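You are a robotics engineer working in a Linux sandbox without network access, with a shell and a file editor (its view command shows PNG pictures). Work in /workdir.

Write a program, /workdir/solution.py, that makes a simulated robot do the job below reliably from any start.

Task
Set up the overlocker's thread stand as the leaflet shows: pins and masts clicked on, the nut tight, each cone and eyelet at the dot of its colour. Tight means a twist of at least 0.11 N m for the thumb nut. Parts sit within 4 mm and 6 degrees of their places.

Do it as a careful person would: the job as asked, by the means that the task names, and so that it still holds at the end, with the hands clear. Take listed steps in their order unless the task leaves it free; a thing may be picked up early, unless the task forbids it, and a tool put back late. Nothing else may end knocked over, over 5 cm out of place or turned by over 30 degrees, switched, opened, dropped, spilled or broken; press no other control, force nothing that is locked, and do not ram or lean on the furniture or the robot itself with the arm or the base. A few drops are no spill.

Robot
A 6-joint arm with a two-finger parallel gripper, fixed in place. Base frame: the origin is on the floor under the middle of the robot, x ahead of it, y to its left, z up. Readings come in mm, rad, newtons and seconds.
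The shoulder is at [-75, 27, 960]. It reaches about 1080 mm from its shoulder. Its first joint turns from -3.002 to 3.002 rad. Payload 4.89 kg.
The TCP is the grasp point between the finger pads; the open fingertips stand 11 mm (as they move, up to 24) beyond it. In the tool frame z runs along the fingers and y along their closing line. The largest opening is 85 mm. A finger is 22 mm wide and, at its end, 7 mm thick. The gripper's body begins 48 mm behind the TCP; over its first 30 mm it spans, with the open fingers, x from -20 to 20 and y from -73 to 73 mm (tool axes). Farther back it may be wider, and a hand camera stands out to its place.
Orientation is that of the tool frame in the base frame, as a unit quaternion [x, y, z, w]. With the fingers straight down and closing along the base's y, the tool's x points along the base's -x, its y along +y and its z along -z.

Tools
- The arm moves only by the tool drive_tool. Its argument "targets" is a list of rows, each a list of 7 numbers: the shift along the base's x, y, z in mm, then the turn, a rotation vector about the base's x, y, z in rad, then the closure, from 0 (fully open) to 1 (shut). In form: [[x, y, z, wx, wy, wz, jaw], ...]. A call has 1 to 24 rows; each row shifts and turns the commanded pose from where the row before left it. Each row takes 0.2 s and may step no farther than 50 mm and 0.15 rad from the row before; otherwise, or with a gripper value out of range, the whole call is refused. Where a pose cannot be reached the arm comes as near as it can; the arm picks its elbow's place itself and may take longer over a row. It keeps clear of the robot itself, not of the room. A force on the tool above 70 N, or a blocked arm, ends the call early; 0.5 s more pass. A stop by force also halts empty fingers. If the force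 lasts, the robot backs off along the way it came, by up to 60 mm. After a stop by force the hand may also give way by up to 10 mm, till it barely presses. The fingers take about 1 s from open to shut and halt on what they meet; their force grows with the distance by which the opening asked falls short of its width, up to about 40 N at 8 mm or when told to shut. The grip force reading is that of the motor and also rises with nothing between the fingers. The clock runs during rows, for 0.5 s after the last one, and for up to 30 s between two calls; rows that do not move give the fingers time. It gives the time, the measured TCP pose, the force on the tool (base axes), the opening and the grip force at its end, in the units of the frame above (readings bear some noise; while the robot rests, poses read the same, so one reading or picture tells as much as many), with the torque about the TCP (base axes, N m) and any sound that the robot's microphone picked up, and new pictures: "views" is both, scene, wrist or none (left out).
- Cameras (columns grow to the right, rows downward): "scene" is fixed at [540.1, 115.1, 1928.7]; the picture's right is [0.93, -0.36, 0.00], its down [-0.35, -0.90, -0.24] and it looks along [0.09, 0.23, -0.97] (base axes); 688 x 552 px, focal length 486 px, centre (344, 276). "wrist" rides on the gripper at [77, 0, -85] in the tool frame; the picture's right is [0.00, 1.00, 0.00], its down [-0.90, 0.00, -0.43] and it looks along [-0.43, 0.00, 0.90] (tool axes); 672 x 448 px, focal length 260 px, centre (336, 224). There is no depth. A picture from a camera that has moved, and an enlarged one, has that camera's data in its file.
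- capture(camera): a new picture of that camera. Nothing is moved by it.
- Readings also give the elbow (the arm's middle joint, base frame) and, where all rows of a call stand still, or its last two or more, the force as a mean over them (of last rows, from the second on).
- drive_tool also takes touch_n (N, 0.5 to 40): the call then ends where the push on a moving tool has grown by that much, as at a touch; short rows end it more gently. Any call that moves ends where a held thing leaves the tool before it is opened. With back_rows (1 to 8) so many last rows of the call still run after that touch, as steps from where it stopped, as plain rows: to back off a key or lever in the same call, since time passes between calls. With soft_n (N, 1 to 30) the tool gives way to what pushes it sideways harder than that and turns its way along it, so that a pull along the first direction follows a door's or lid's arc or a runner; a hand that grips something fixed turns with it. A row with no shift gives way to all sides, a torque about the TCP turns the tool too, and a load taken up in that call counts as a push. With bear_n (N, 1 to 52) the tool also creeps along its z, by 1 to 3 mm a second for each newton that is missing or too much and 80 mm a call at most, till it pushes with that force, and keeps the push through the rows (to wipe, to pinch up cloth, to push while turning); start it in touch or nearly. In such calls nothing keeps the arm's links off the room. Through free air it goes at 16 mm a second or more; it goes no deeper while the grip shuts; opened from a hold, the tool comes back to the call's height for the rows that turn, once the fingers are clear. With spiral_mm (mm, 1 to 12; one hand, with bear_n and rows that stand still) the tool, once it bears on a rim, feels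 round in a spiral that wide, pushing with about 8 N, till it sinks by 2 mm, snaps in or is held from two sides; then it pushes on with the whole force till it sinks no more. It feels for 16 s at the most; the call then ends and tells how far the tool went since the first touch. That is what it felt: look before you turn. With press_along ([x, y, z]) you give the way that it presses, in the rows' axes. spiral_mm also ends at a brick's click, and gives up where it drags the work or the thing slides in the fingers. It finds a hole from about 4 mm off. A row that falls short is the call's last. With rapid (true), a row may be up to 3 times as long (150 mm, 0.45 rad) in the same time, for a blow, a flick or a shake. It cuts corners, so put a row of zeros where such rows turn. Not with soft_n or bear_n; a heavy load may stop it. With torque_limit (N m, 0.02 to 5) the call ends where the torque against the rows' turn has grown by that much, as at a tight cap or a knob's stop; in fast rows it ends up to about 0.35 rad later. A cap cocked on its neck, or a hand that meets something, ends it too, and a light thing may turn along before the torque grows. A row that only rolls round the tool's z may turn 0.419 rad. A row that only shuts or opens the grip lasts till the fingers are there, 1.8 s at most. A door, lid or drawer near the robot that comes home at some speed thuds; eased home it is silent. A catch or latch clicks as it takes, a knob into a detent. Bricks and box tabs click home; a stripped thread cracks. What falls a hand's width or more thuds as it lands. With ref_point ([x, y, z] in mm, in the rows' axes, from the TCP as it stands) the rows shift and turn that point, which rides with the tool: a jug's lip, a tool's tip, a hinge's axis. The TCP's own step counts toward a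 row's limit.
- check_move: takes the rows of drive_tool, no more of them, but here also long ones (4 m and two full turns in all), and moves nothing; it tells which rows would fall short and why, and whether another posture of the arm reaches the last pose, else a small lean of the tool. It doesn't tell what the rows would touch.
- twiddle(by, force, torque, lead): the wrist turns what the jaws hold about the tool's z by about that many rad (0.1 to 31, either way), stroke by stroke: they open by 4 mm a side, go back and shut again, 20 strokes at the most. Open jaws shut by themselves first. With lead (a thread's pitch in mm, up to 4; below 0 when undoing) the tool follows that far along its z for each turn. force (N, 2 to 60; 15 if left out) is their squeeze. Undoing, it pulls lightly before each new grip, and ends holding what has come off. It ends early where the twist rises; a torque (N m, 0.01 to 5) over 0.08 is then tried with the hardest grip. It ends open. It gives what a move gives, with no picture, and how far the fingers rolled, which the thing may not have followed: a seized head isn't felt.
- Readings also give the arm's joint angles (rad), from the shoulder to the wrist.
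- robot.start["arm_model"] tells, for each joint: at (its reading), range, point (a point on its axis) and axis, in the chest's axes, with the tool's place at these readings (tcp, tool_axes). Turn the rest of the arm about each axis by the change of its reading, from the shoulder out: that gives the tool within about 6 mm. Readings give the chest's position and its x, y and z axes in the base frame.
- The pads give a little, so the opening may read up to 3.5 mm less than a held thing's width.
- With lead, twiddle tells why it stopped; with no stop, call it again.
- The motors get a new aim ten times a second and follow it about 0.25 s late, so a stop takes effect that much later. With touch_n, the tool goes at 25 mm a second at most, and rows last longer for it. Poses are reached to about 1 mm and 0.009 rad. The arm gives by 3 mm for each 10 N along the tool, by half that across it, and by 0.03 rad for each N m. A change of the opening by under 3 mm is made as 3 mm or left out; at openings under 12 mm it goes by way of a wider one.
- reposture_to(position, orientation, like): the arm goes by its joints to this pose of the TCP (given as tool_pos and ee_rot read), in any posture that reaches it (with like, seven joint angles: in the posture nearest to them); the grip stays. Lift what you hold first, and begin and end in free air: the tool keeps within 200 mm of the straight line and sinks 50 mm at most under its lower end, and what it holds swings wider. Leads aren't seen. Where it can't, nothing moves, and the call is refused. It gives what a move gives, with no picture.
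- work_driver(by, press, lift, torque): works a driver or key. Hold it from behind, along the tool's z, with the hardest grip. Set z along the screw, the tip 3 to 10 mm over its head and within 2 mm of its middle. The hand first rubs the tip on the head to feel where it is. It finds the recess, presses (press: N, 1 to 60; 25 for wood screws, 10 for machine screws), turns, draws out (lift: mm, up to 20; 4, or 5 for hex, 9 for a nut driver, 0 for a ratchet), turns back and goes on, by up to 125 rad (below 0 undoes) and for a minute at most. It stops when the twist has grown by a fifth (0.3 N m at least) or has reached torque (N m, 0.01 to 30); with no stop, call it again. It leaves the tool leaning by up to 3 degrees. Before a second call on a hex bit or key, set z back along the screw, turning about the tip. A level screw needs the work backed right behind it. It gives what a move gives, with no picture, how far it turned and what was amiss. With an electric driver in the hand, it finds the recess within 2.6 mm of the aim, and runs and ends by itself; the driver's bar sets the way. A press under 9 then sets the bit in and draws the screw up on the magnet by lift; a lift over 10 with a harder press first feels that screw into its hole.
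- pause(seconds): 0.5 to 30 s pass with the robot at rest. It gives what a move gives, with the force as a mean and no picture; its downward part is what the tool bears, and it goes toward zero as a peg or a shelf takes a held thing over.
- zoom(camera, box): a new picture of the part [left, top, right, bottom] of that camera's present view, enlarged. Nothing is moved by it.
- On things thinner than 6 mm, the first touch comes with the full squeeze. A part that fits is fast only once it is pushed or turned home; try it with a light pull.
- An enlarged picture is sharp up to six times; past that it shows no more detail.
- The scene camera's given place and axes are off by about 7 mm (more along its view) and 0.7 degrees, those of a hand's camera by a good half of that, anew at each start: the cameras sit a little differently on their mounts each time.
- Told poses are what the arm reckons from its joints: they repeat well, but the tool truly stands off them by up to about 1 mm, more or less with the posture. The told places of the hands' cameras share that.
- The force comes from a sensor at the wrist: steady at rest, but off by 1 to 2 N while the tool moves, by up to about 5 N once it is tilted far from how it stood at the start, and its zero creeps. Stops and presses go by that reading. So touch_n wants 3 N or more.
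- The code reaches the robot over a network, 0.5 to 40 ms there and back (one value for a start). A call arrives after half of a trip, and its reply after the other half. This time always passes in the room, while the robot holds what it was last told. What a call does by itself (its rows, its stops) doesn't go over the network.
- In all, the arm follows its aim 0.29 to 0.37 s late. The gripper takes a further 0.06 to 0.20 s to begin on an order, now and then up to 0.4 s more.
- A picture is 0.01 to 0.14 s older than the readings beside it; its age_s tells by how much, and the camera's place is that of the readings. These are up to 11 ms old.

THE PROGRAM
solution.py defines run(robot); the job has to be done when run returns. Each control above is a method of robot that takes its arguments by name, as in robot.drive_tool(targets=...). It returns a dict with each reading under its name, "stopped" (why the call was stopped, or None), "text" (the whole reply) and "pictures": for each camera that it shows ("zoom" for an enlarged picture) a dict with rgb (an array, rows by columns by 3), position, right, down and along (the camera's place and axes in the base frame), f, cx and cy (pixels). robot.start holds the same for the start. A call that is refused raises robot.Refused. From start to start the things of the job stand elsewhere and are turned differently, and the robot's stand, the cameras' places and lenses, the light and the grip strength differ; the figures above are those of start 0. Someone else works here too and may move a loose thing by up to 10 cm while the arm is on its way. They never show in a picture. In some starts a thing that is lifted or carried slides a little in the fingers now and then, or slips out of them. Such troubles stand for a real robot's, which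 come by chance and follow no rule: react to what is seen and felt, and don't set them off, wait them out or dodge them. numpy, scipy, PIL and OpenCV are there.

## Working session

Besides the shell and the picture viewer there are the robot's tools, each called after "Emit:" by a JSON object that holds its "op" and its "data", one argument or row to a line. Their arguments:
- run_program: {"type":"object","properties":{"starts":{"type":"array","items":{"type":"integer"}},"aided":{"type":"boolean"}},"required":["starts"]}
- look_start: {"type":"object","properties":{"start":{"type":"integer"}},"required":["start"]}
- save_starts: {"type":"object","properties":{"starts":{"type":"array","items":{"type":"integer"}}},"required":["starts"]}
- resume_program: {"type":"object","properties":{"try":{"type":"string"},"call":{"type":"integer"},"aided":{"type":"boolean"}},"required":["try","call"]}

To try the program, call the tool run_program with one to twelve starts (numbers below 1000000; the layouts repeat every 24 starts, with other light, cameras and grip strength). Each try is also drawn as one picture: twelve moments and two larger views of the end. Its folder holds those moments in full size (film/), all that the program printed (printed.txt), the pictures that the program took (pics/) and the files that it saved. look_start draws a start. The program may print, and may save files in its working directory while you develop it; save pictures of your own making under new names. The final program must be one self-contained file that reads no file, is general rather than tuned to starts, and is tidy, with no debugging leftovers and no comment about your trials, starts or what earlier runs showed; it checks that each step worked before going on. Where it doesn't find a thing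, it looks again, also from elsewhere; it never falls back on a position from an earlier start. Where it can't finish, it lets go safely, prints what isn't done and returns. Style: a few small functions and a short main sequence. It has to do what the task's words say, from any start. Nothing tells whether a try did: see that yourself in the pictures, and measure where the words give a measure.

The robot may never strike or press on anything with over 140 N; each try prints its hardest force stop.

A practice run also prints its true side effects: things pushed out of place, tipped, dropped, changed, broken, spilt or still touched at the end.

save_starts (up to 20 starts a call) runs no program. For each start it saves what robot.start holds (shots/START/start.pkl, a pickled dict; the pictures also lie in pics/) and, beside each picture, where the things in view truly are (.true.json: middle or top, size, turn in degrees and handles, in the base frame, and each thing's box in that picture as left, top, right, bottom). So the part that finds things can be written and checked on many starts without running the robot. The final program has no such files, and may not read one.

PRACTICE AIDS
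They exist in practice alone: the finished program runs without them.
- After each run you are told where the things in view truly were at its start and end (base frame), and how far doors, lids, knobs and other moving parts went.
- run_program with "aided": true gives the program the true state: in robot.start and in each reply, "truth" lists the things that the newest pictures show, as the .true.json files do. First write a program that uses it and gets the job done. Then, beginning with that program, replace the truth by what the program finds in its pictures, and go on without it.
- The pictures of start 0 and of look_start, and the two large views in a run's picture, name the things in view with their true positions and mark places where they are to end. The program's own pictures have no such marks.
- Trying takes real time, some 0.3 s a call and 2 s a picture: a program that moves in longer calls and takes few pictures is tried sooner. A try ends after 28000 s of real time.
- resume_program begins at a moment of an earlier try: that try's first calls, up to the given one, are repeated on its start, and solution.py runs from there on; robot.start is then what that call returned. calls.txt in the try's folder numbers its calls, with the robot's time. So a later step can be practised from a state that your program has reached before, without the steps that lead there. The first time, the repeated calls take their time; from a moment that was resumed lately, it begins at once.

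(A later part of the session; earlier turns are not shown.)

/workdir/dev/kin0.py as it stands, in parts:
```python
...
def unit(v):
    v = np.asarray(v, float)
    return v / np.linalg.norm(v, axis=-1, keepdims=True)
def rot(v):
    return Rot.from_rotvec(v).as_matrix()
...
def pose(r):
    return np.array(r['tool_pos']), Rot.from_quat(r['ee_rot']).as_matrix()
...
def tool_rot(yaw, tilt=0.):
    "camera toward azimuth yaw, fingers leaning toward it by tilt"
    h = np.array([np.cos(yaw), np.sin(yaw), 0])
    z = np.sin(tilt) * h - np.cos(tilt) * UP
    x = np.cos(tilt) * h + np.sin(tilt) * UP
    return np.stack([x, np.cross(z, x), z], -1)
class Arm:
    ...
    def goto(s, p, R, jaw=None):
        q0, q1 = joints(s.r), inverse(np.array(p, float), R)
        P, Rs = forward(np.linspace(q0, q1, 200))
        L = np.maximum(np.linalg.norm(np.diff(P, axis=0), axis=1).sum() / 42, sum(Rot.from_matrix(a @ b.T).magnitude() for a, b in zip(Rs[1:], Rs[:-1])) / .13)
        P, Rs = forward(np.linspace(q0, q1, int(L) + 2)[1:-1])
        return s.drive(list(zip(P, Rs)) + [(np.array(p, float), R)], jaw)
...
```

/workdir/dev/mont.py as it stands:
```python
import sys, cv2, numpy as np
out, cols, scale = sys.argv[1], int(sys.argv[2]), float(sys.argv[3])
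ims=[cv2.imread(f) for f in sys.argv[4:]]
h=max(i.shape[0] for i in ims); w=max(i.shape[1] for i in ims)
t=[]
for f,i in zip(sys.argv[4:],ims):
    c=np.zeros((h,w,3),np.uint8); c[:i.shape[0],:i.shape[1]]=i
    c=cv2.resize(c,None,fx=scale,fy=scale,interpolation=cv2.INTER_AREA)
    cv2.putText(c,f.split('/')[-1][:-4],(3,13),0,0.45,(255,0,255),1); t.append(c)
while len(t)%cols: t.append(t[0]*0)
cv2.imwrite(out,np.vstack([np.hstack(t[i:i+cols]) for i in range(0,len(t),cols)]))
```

View /workdir/pics/a.png

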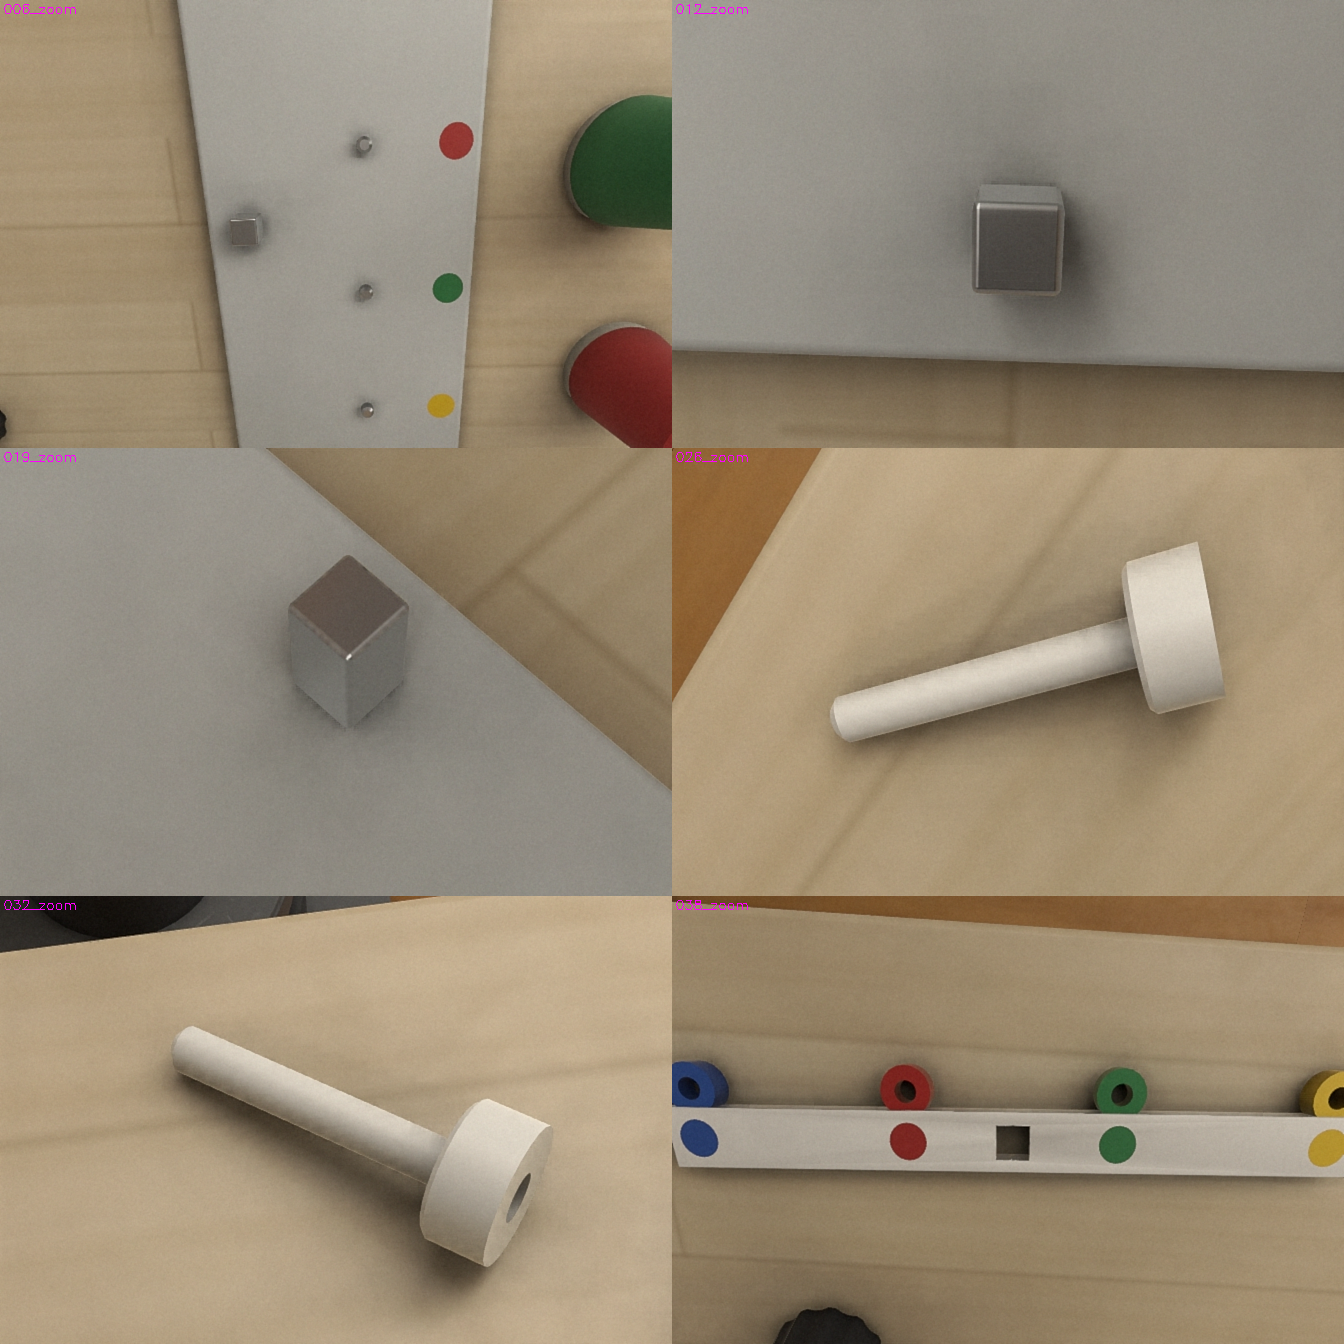

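View /workdir/pics/b.png

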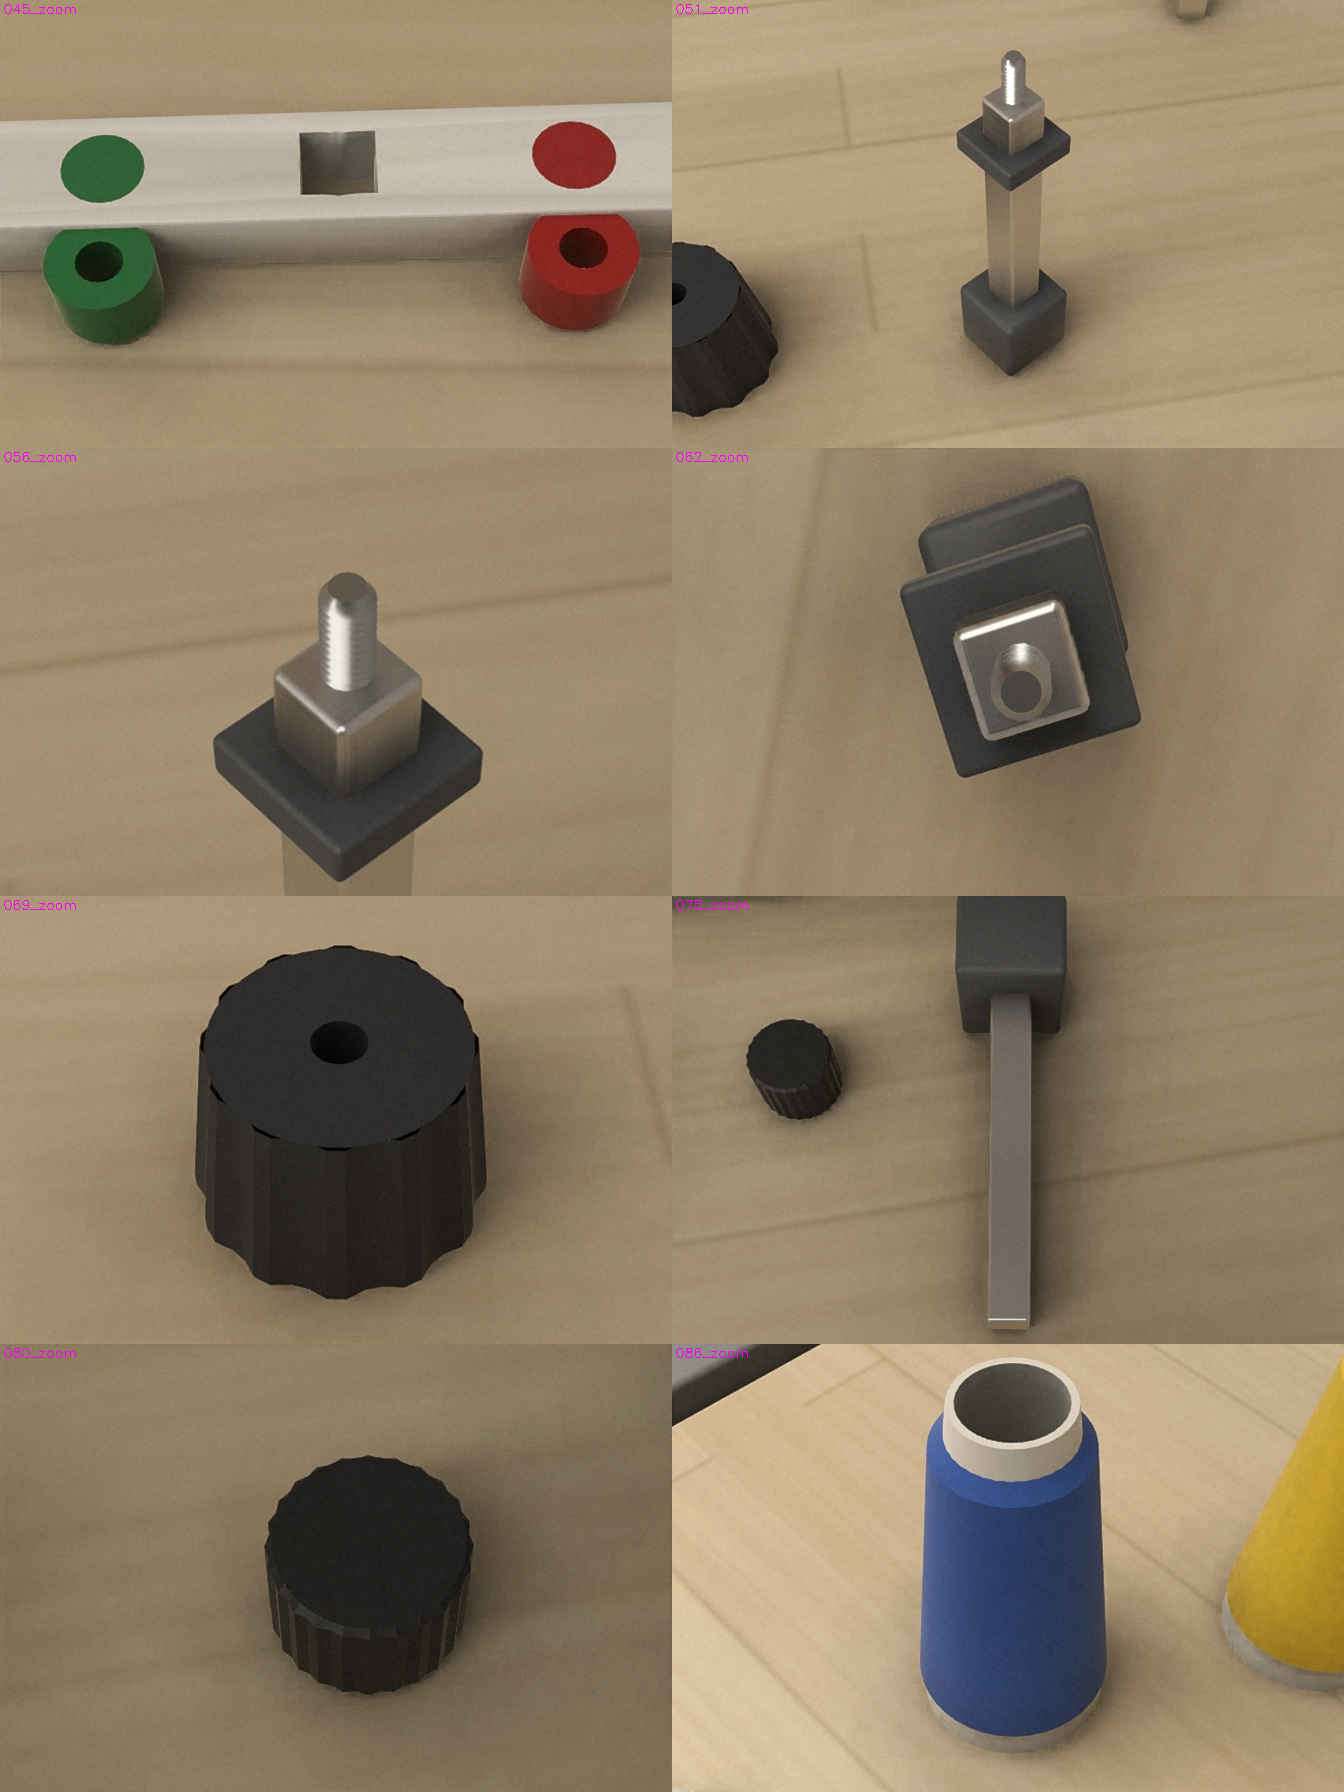

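```bash
cd /workdir; cat > dev/e2.py <<'EOF'
CAM_P = np.array([77., 0, -85]); 
LOG=[]
def keep(tag, r):
    LOG.append((tag, {k: v for k, v in r.items() if k != 'text'}))
def run(robot):
    arm = Arm(robot)
    T = lambda n: [t for t in robot.start['truth'] if n in t['name']]
    b = np.array(T('base')[0]['centre'])
    keep('scene', robot.zoom(camera='scene', box=[220,165,370,315]))
    k=0
    for yaw, tilt, dist in [(y, t, d) for y in (1.3, 2.3, 3.3, 4.3, 5.3, 6.2) for t, d in ((0, 300), (0.4, 360), (-0.3, 330))]:
        R = tool_rot(yaw, tilt)
        p = b - R @ unit([-.15, 0, 1]) * dist - R @ CAM_P
        arm.goto(p, R)
        keep('cal', robot.capture(camera='wrist'))
    # gripper seen from the scene camera, lying level
    for R in (tool_rot(2.4, 1.57), tool_rot(2.4, 1.57) @ rot([0, 0, -1.57])):
        p = np.array([500, 400, 1200.])
        arm.goto(p, R)
        r = robot.capture(camera='scene'); keep('grip', r); c = r['pictures']['scene']
        v = p - R[:, 2] * 90 - c['position']; u = c['cx'] + c['f'] * v @ c['right'] / (v @ c['along']); w = c['cy'] + c['f'] * v @ c['down'] / (v @ c['along'])
        keep('gripz', robot.zoom(camera='scene', box=[int(u - 125), int(w - 100), int(u + 125), int(w + 100)]))
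    arm.goto([700, 400, 830], tool_rot(3.5, 0))
    for jaw in (0, .25, .5, .7, .9, 1):
        r = robot.drive_tool(targets=[[0, 0, 0, 0, 0, 0, jaw]] * 2, views='wrist'); keep('jaw', r); print(jaw, r['gripper_width'], r['gripper_force'], r['clock'])
    keep('jawz', robot.zoom(camera='wrist', box=[252, 220, 420, 332]))
    pickle.dump(LOG, open('log.pkl', 'wb'))
EOF
cat dev/kin0.py dev/e2.py > solution.py
```

```text
(no output)
```

Emit:
{"op": "run_program", "data": {
  "starts": [0],
  "aided": true
}}

```text
start 0: the program ran to its end; ended at 62 s after 52 calls; force stops 0; side effects: none; picture: runs/004_start0/film.png
truly, at the start (base frame, mm): thread stand base middle [568.0, 531.0, 756.0], turned -134.0 degrees; cone holder middle [748.0, 224.0, 756.0], turned 35.0 degrees; thread cone middle [366.0, 761.0, 795.0], turned 20.0 degrees; cone holder middle [963.0, 339.0, 756.0], turned 159.0 degrees; thread cone middle [440.0, 621.0, 795.0], turned 67.0 degrees; cone holder middle [760.0, 49.0, 756.0], turned 125.0 degrees; thread cone middle [512.0, 722.0, 795.0], turned -62.0 degrees; cone holder middle [840.0, 436.0, 756.0], turned -170.0 degrees; thread cone middle [259.0, 732.0, 795.0], turned 147.0 degrees; thread guide bar middle [610.0, 200.0, 746.0], turned -42.0 degrees; long mast middle [1049.0, 206.0, 752.0], turned -146.0 degrees; mast extension middle [815.0, 139.0, 796.0], turned -14.0 degrees; spool pin middle [185.0, 657.0, 748.0], turned -75.0 degrees; spool pin middle [303.0, 612.0, 748.0], turned 159.0 degrees; spool pin middle [275.0, 541.0, 749.0], turned -144.0 degrees; spool pin middle [314.0, 472.0, 748.0], turned -144.0 degrees
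truly, at the end (base frame, mm): thread stand base middle [568.0, 531.0, 756.0], turned -134.0 degrees; cone holder middle [748.0, 224.0, 756.0], turned 35.0 degrees; thread cone middle [366.0, 761.0, 795.0], turned 20.0 degrees; cone holder middle [963.0, 339.0, 756.0], turned 159.0 degrees; thread cone middle [440.0, 621.0, 795.0], turned 67.0 degrees; cone holder middle [760.0, 49.0, 756.0], turned 125.0 degrees; thread cone middle [512.0, 722.0, 795.0], turned -62.0 degrees; cone holder middle [840.0, 436.0, 756.0], turned -170.0 degrees; thread cone middle [259.0, 732.0, 795.0], turned 147.0 degrees; thread guide bar middle [610.0, 200.0, 746.0], turned -42.0 degrees; long mast middle [1049.0, 206.0, 752.0], turned -146.0 degrees; mast extension middle [815.0, 139.0, 796.0], turned -14.0 degrees; spool pin middle [185.0, 657.0, 748.0], turned -75.0 degrees; spool pin middle [303.0, 612.0, 748.0], turned 159.0 degrees; spool pin middle [275.0, 541.0, 749.0], turned -144.0 degrees; spool pin middle [314.0, 472.0, 748.0], turned -144.0 degrees
0 85.1 0.0 54.5
0.25 64.4 0.1 56.0
0.5 42.5 0.2 57.5
0.7 25.2 0.0 59.0
0.9 8.5 0.0 60.5
1 0.0 32.1 62.0
```

```bash
cd /workdir; ls runs/004_start0 runs/004_start0/pics | grep -v json | tr '\n' ' '; P=$(ls runs/004_start0/pics/*.png); python3 dev/mont.py pics/a.png 2 1 $(ls runs/004_start0/pics/*zoom.png | tail -3)  $(ls runs/004_start0/pics/*wrist.png | tail -6 | sed -n '1p;3p;5p')
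```

```text
runs/004_start0: calls.txt film film.png log.pkl pics printed.txt solution.py  runs/004_start0/pics: 000_scene.png 000_wrist.png 001_zoom.png 003_wrist.png 006_wrist.png 008_wrist.png 010_wrist.png 013_wrist.png 015_wrist.png 017_wrist.png 020_wrist.png 022_wrist.png 024_wrist.png 027_wrist.png 029_wrist.png 031_wrist.png 034_wrist.png 036_wrist.png 038_wrist.png 041_wrist.png 043_wrist.png 047_scene.png 048_zoom.png 050_scene.png 051_zoom.png 053_wrist.png 055_wrist.png 056_wrist.png 057_wrist.png 058_wrist.png 060_wrist.png 061_zoom.png 
```

View /workdir/pics/a.png

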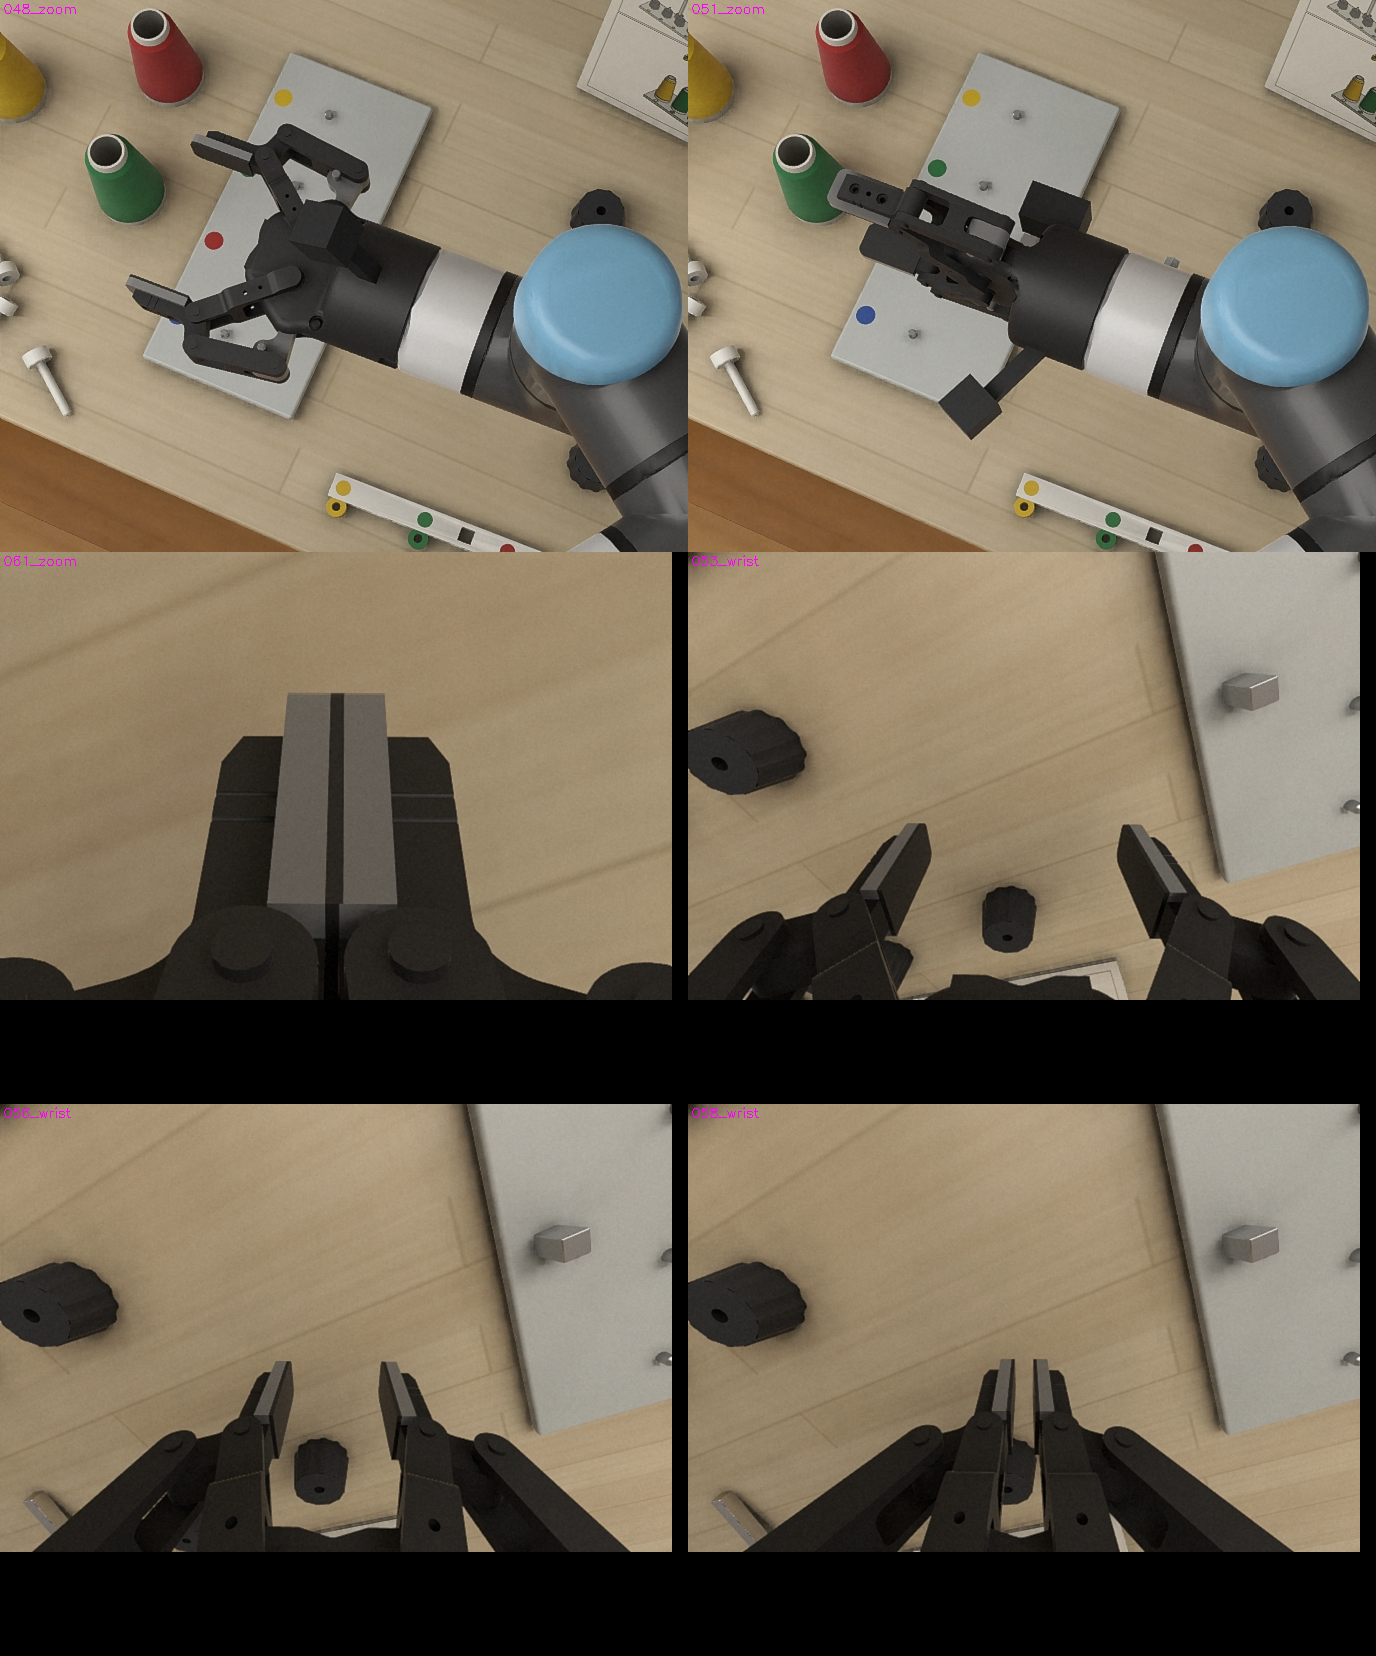

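```bash
cd /workdir; cat > dev/cal0.py <<'EOF'
exec(open('dev/kin0.py').read())
from scipy.optimize import least_squares
LOG=pickle.load(open('runs/004_start0/log.pkl','rb'))
def cam(c): return np.array(c['position']), np.array([c['right'],c['down'],c['along']]).T
def proj(c,P,C=None):
    p,R=cam(c) if C is None else C
    v=(P-p)@R; return v[...,:2]/v[...,2:]*c['f']+[c['cx'],c['cy']]
def dots(base,g): 
    return np.array([[x,g[1],0] for x in np.array([-1.5,-.5,.5,1.5])*g[0]])@rot([0,0,base[3]]).T+base[:3]
def centroid(img,uv,rad):
    img=img.astype(float)
    for it in range(3):
        x0,y0=int(uv[0]-rad*1.6),int(uv[1]-rad*1.6); n=int(rad*3.2)+2
        c=img[max(y0,0):y0+n,max(x0,0):x0+n]
        if c.shape[:2]!=(n,n): return None
        sat=c.max(2)-c.min(2); s=sat/c.max(2)
        m=(s>0.5).astype(np.uint8)
        k,lab,st,ce=cv2.connectedComponentsWithStats(m)
        if k<2: return None
        j=1+np.argmax(st[1:,4]); m=(lab==j).astype(np.uint8)
        uv=ce[j]+[x0,y0]
    inner=cv2.erode(m,np.ones((3,3)))>0; d1=cv2.dilate(m,np.ones((3,3))); ring=(cv2.dilate(d1,np.ones((3,3)))>0)&(d1==0)
    if inner.sum()<5: return None
    fg,bg=np.median(c[inner],0),np.median(c[ring],0)
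    if c[ring].std(0).max()>15: return None
    a=np.clip((c-bg)@(fg-bg)/((fg-bg)@(fg-bg)),0,1)*d1; a[inner]=1
    yy,xx=np.mgrid[:n,:n]
    return np.array([(a*xx).sum()/a.sum()+x0+.5,(a*yy).sum()/a.sum()+y0+.5]), a.sum()
base=np.array([568,531,748,np.radians(-134)]); g=[80,-62]
obs=[]
for tag,r in LOG:
    if tag!='cal': continue
    c=r['pictures']['wrist']; p,R=pose(r); cp,cR=cam(c)
    if not obs: print(R.T@(cp-p), R.T@cR)
    for k,P in enumerate(dots(base,g)):
        uv=proj(c,P); rad=8*c['f']/((P-cp)@cR[:,2])
        o=centroid(c['rgb'],uv,rad+2)
        if o is not None: obs.append((c,k,o[0],o[1]))
print(len(obs))
def res(x,full=False):
    D=dots(x[6:10],[x[10],-62]); out=[]
    for c,k,uv,_ in obs:
        p,R=cam(c); C=(p+R@x[:3],R@rot(x[3:6]))
        c2=dict(c,f=c['f']*(1+(x[11] if full else 0)))
        w=proj(c2,D[k],C)-[c['cx'],c['cy']]
        if full: w=w*(1+x[12]*(w@w)/260**2)
        out.append((w+[c['cx'],c['cy']]-uv)*((D[k]-p)@R[:,2])/c['f'])
    return np.concatenate(out)
for full in (False,True):
    s=least_squares(res,np.r_[np.zeros(6),base,80,0,0],args=(full,),loss='soft_l1',f_scale=.5)
    print(s.x[:3],np.degrees(s.x[3:6]),s.x[6:9],np.degrees(s.x[9]),s.x[10],s.x[11:]*100, 'rms',s.fun.std())
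    if not full: np.save('dev/cal0.npy',s.x); f=s.fun.reshape(-1,2)
last=None
for o,e in zip(obs,f):
    if o[0] is not last: print()
    last=o[0]; print(o[1],e,end=' ')
EOF
python3 dev/cal0.py
```

```text
Traceback (most recent call last):
  File "/workdir/dev/cal0.py", line 33, in <module>
    c=r['pictures']['wrist']; p,R=pose(r); cp,cR=cam(c)
                                  ~~~~^^^
  File "<string>", line 46, in pose
KeyError: 'tool_pos'
```

```bash
cd /workdir; sed -i "s/c=r\['pictures'\]\['wrist'\]; p,R=pose(r); cp,cR=cam(c)/c=r['pictures']['wrist']; cp,cR=cam(c)/; s/if not obs: print(R.T@(cp-p), R.T@cR)/if not obs: print(r.keys())/" dev/cal0.py; cat >> dev/cal0.py <<'EOF'
print()
np.set_printoptions(precision=4)
for tag,r in LOG:
    if tag=='jaw':
        c=r['pictures']['wrist']; p,R=pose(r); cp,cR=cam(c); print(R.T@(cp-p), (R.T@cR).T.ravel(), c['age_s'])
for i in range(6):
    r=pickle.load(open(f'shots/{i}/start.pkl','rb'))
    c=r['pictures']['wrist']; p,R=pose(r); cp,cR=cam(c); print(R.T@(cp-p), (R.T@cR).T.ravel(), c['age_s'])
EOF
python3 dev/cal0.py
```

```text
dict_keys(['stopped', 'taken', 'truth', 'pictures'])
33
[ 1.51 -0.99  3.57] [-0.05 -0.6  -0.29] [568.37 530.36 752.14] -134.15637545237857 77.84721397524288 [0. 0.] rms 0.1927391824799973
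[ 1.48 -0.99  2.81] [ 0.01 -0.59 -0.31] [568.48 530.21 752.1 ] -134.13982308997055 77.59646818616751 [0.57 0.18] rms 0.18989386676088532

2 [-0.07 -0.03] 
0 [ 0.23 -0.24] 2 [0.29 0.03] 
2 [-0.36 -0.58] 
0 [-0.01  0.02] 2 [-0.21  0.19] 
0 [-0.19  0.39] 2 [-0.14  0.46] 
0 [ 0.02 -0.1 ] 2 [-0.14 -0.07] 
0 [ 0.29 -0.06] 2 [ 0.05 -0.23] 
0 [0.03 0.05] 2 [-0.04 -0.02] 
0 [-0.14  0.09] 2 [-0.26  0.27] 
0 [0.19 0.04] 2 [0.08 0.14] 
0 [ 0.27 -0.19] 2 [ 0.3  -0.12] 
0 [-0.15 -0.01] 2 [-0.29  0.22] 
0 [0.01 0.14] 2 [-0.01  0.12] 
0 [0.41 0.03] 2 [ 0.3  -0.03] 
0 [ 0.06 -0.09] 2 [-0.12  0.11] 
0 [-0.17 -0.24] 2 [-0.07 -0.11] 
0 [-0.1  -0.15] 2 [-0.06 -0.07] 
0 [0.11 0.03] 
[ 76.4751   0.0535 -85.    ] [ 0.0011  1.     -0.0012 -0.9032  0.0005 -0.4293 -0.4294  0.0016  0.9031] 0.026
[ 76.4751   0.0535 -85.    ] [ 0.0012  1.     -0.0012 -0.9032  0.0005 -0.4292 -0.4294  0.0016  0.9032] 0.023
[ 76.4751   0.0535 -85.    ] [ 0.0011  1.     -0.0012 -0.9032  0.0005 -0.4292 -0.4294  0.0016  0.9032] 0.054
[ 76.4751   0.0535 -85.    ] [ 0.0011  1.     -0.0012 -0.9032  0.0005 -0.4292 -0.4294  0.0016  0.9032] 0.051
[ 76.4751   0.0535 -85.    ] [ 0.0011  1.     -0.0012 -0.9032  0.0005 -0.4292 -0.4294  0.0016  0.9031] 0.048
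[ 76.4751   0.0535 -85.    ] [ 0.0012  1.     -0.0012 -0.9032  0.0005 -0.4292 -0.4293  0.0016  0.9032] 0.045
[ 76.5   0.3 -85.1] [ 0.0009  1.      0.0003 -0.903   0.0009 -0.4298 -0.4298  0.0001  0.903 ] 0.031
[ 77.3  -0.2 -85. ] [ 0.0004  1.      0.0012 -0.9032  0.0009 -0.4293 -0.4293 -0.0008  0.9032] 0.041
[ 77.1   0.7 -84.9] [-0.002   1.      0.001  -0.903  -0.0014 -0.4295 -0.4295 -0.0017  0.903 ] 0.084
[ 77.3  -0.5 -84.9] [ 0.0007  1.      0.0014 -0.9027  0.0012 -0.4305 -0.4305 -0.001   0.9027] 0.048
[ 77.1994   0.3544 -84.8   ] [ 0.0008  1.      0.     -0.9026  0.0007 -0.4306 -0.4306  0.0003  0.9026] 0.028
[ 76.3  -0.5 -85.1] [ 0.      1.      0.0013 -0.9024  0.0006 -0.4308 -0.4308 -0.0011  0.9024] 0.029
```

```bash
cd /workdir; cat > dev/geo0.py <<'EOF'
exec(open('dev/kin0.py').read())
from scipy.optimize import least_squares
from scipy import ndimage
import glob
X=np.load('dev/cal0.npy')
class Pic:
    def __init__(s,f,cal=X):
        c=json.load(open(f+'.json')); s.rgb=cv2.imread(f+'.png')[...,::-1].copy()
        p,R=np.array(c['position']), np.array([c['right'],c['down'],c['along']]).T
        s.p,s.R=p+R@cal[:3],R@rot(cal[3:6]); s.f=c['f']; s.c=np.array([c['cx'],c['cy']])-.5
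        g=cv2.GaussianBlur(np.log(s.rgb.astype(np.float32)+8),(0,0),1.0)
        s.feat=np.dstack([g.mean(2),3*(g[...,0]-g[...,2]),3*(g[...,1]-(g[...,0]+g[...,2])/2)])
    def proj(s,P):
        v=(P-s.p)@s.R; return v[...,:2]/v[...,2:]*s.f+s.c
def rnd(z0,z1,r0,r1=None,x=0,y=0,n=64):
    a=np.arange(n)*2*np.pi/n; r1=r0 if r1 is None else r1
    return np.vstack([np.c_[x+r*np.cos(a),y+r*np.sin(a),np.full(n,z)] for r,z in ((r0,z0),(r1,z1))])
def box(z0,z1,a,b=None,x=0,y=0,f=0):
    b=a if b is None else b
    c=np.array([[x+i*(a/2-f),y+j*(b/2-f),z] for i in (-1,1) for j in (-1,1) for z in (z0+f,z1-f)])
    if f==0: return c
    d=unit(np.array([[i,j,k] for i in (-1,0,1) for j in (-1,0,1) for k in (-1,0,1) if (i,j,k)!=(0,0,0)]))
    return (c[:,None]+f*d).reshape(-1,3)
def contour(pic,solids,flat,step=4):
    out=[]; hulls=[cv2.convexHull(pic.proj(V).astype(np.float32),returnPoints=False)[:,0] for V in solids+flat]
    for k,(V,h) in enumerate(zip(solids+flat,hulls)):
        uv=pic.proj(V[h]); d=np.roll(uv,-1,0)-uv; L=np.linalg.norm(d,axis=1); cs=np.r_[0,np.cumsum(L)]
        t=np.arange(0,cs[-1],step); i=np.searchsorted(cs,t,'right')-1; w=(t-cs[i])/L[i]
        a,b=h[i],np.roll(h,-1)[i]; n=np.c_[d[i,1],-d[i,0]]/L[i,None]
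        q=pic.proj(V[a]*(1-w[:,None])+V[b]*w[:,None]); ok=(q>12).all(1)&(q<np.array(pic.rgb.shape[1::-1])-12).all(1)
        if k<len(solids):
            for j in range(len(solids)):
                if j!=k:
                    poly=pic.proj(solids[j][hulls[j]]).astype(np.float32)
                    ok&=np.array([cv2.pointPolygonTest(poly,tuple(map(float,x)),True)<-2 for x in q])
        out.append((a[ok],b[ok],w[ok,None],n[ok]))
    return out
def fit(pics,model,x0,ranges=(25,12,6,4,4),prior=None,out=None):
    x=np.array(x0,float)
    for rg in ranges:
        data=[]
        for pic in pics:
            S,F=model(x); cs=contour(pic,S,F)
            pts=lambda x,cs=cs: np.vstack([V[a]*(1-w)+V[b]*w for V,(a,b,w,n) in zip(sum(model(x),[]),cs)])
            n=np.vstack([c[3] for c in cs]); q=pic.proj(pts(x)); t=np.arange(-rg,rg+.1,.5)
            g=(q[:,None]+n[:,None]*t[:,None]).astype(np.float32)
            pr=cv2.remap(pic.feat,g[...,0],g[...,1],cv2.INTER_CUBIC,borderMode=cv2.BORDER_REPLICATE)
            m=np.linalg.norm(np.gradient(pr,axis=1),axis=2); k=m.argmax(1); w=np.minimum(m.max(1)/.04,1)
            data.append((pic,pts,n,q+n*t[k,None],w))
        def res(x):
            return np.concatenate([((pic.proj(pts(x))-q)*n).sum(1)*w for pic,pts,n,q,w in data]+[(x-x0)*.02])
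        s=least_squares(res,x,loss='cauchy',f_scale=max(rg/8,.5),x_scale='jac'); x=s.x
    if out is not None:
        for pic,pts,n,q,w in data:
            im=pic.rgb[...,::-1].copy()
            for a in pic.proj(pts(x)): cv2.circle(im,tuple((a*16).astype(int)),12,(255,0,255),-1,cv2.LINE_AA,4)
            out.append(im)
    return x,np.median(abs(s.fun))
def place(S,p,R): return [V@R.T+p for V in S]
def P(*k): return [Pic(glob.glob(f'runs/003_start0/pics/{i:03d}_*.png')[0][:-4]) for i in k]
def Rz(a): return rot([0,0,np.radians(a)])
def Ry(a): return rot([0,np.radians(a),0])
def save(out,name,cols=3):
    while len(out)%cols: out.append(out[0]*0)
    cv2.imwrite(name,np.vstack([np.hstack(out[i:i+cols]) for i in range(0,len(out),cols)]))
EOF
cat > dev/geo1.py <<'EOF'
exec(open('dev/geo0.py').read())
out=[]
def base(x):
    S=[box(11.9,12,330,x[10],y=0)]
    F=[rnd(12,12,x[5],x=k*x[3],y=x[4]) for k in (-1.5,-.5,.5,1.5)]+[box(12,x[6],x[7],y=x[8],f=.8)]+[rnd(12,x[9],x[11],x=k*x[3],y=x[12]) for k in (-1.5,-.5,.5,1.5)]
    return place([],[0,0,0],np.eye(3)),place(S+F,[x[0],x[1],740],Rz(x[2]))
x,e=fit(P(6,12,19),base,[568.4,530.4,-134.15,78,-62,9,33,15,55,20,150,3.5,-12],out=out); print('base',x,e)
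def pin(x):
    S=[rnd(0,x[5],x[6]),rnd(x[5],x[7]-1.5,x[8]),rnd(x[7]-1.5,x[7],x[8],x[8]-1.5)]
    return place([V-[0,0,33] for V in S],[x[0],x[1],x[2]],Rz(x[3])@Ry(x[4])),[]
x,e=fit(P(26,32),pin,[314,472,748,-144,98,12,12,66,3.8],out=out); print('pin',x,e)
def bar(x):
    S=[box(0,12,256,x[3])]
    F=[rnd(12,12,x[4],x=k*x[5]) for k in (-1.5,-.5,.5,1.5)]+[box(12,12,x[6])]
    S+=[rnd(0,x[9],x[7],x=k*x[5],y=x[8]) for k in (-1.5,-.5,.5,1.5)]
    return place(S,[x[0],x[1],740],Rz(x[2])),place(F,[x[0],x[1],740],Rz(x[2]))
x,e=fit(P(38,45),bar,[615,206,-42,20,6.5,78,13,9,-17,12],out=out); print('bar',x,e)
def ext(x):
    S=[box(0,x[3],x[4],f=1.5),box(x[3],x[5],x[6],f=.8),box(x[5],x[7],x[8],f=1.2),box(x[7],x[9],x[10],f=.8),rnd(x[9],x[11]-1,x[12]),rnd(x[11]-1,x[11],x[12],x[12]-1)]
    return place(S,[x[0],x[1],740],Rz(x[2])),[]
x,e=fit(P(51,56,62),ext,[815,139,-14,24,26,81,12,86,22,98,12,112,3],out=out); print('ext',x,e)
def holder(x):
    return place([rnd(0,x[2],x[3],x[4])],[x[0],x[1],740],Rz(0)),place([rnd(x[2],x[2],x[5])],[x[0],x[1],740],Rz(0))
x,e=fit(P(69),holder,[748,224,32,26,22,4.5],out=out); print('holder',x,e)
def mast(x):
    S=[box(0,x[5],x[6],f=1.5),box(x[5],125,x[7],f=.8)]
    return place([V-[0,0,62.5] for V in S],[x[0],x[1],x[2]],Rz(x[3])@Ry(x[4])),[]
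x,e=fit(P(74,75,79),mast,[1049,206,752,-146,96,30,32,12],out=out); print('mast',x,e)
def nut(x):
    return place([rnd(0,x[2],x[3])],[x[0],x[1],740],Rz(0)),[]
x,e=fit(P(75,80,61),nut,[1022,275,16,13],ranges=(40,40,20,10,5,4),out=out); print('nut',x,e)
def cone(x):
    return place([rnd(0,x[2],x[3],x[3]-.5),rnd(x[2],x[4],x[5],x[6]),rnd(x[4],x[7],x[6],x[8]+1),rnd(x[7],110,x[8])],[x[0],x[1],740],Rz(0)),[]
x,e=fit(P(86),cone,[259,732,7,31,96,32,20,102,15],out=out); print('cone',x,e)
save(out[:9],'pics/a.png'); save(out[9:],'pics/b.png')
EOF
python3 dev/geo1.py
```

```text
base [ 567.56  531.2  -134.19   77.93  -60.94    8.57   33.07   14.59   55.24   17.28  148.4     3.9   -12.98] 0.30134297753629524
pin [ 311.46  469.96  748.06 -141.72  103.76    8.09   13.01   62.01    3.84] 0.42906135543277407
bar [614.79 206.38 -42.5   21.16   6.82  77.9   12.48   8.74 -17.07  11.2 ] 0.5345029293972426Traceback (most recent call last):
  File "/workdir/dev/geo1.py", line 21, in <module>
    x,e=fit(P(51,56,62),ext,[815,139,-14,24,26,81,12,86,22,98,12,112,3],out=out); print('ext',x,e)
        ~~~^^^^^^^^^^^^^^^^^^^^^^^^^^^^^^^^^^^^^^^^^^^^^^^^^^^^^^^^^^^^^^^^^^^^^
  File "<string>", line 47, in fit
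cv2.error: OpenCV(4.12.0) /io/opencv/modules/imgproc/src/imgwarp.cpp:1703: error: (-215:Assertion failed) !_map1.empty() in function 'remap'
```

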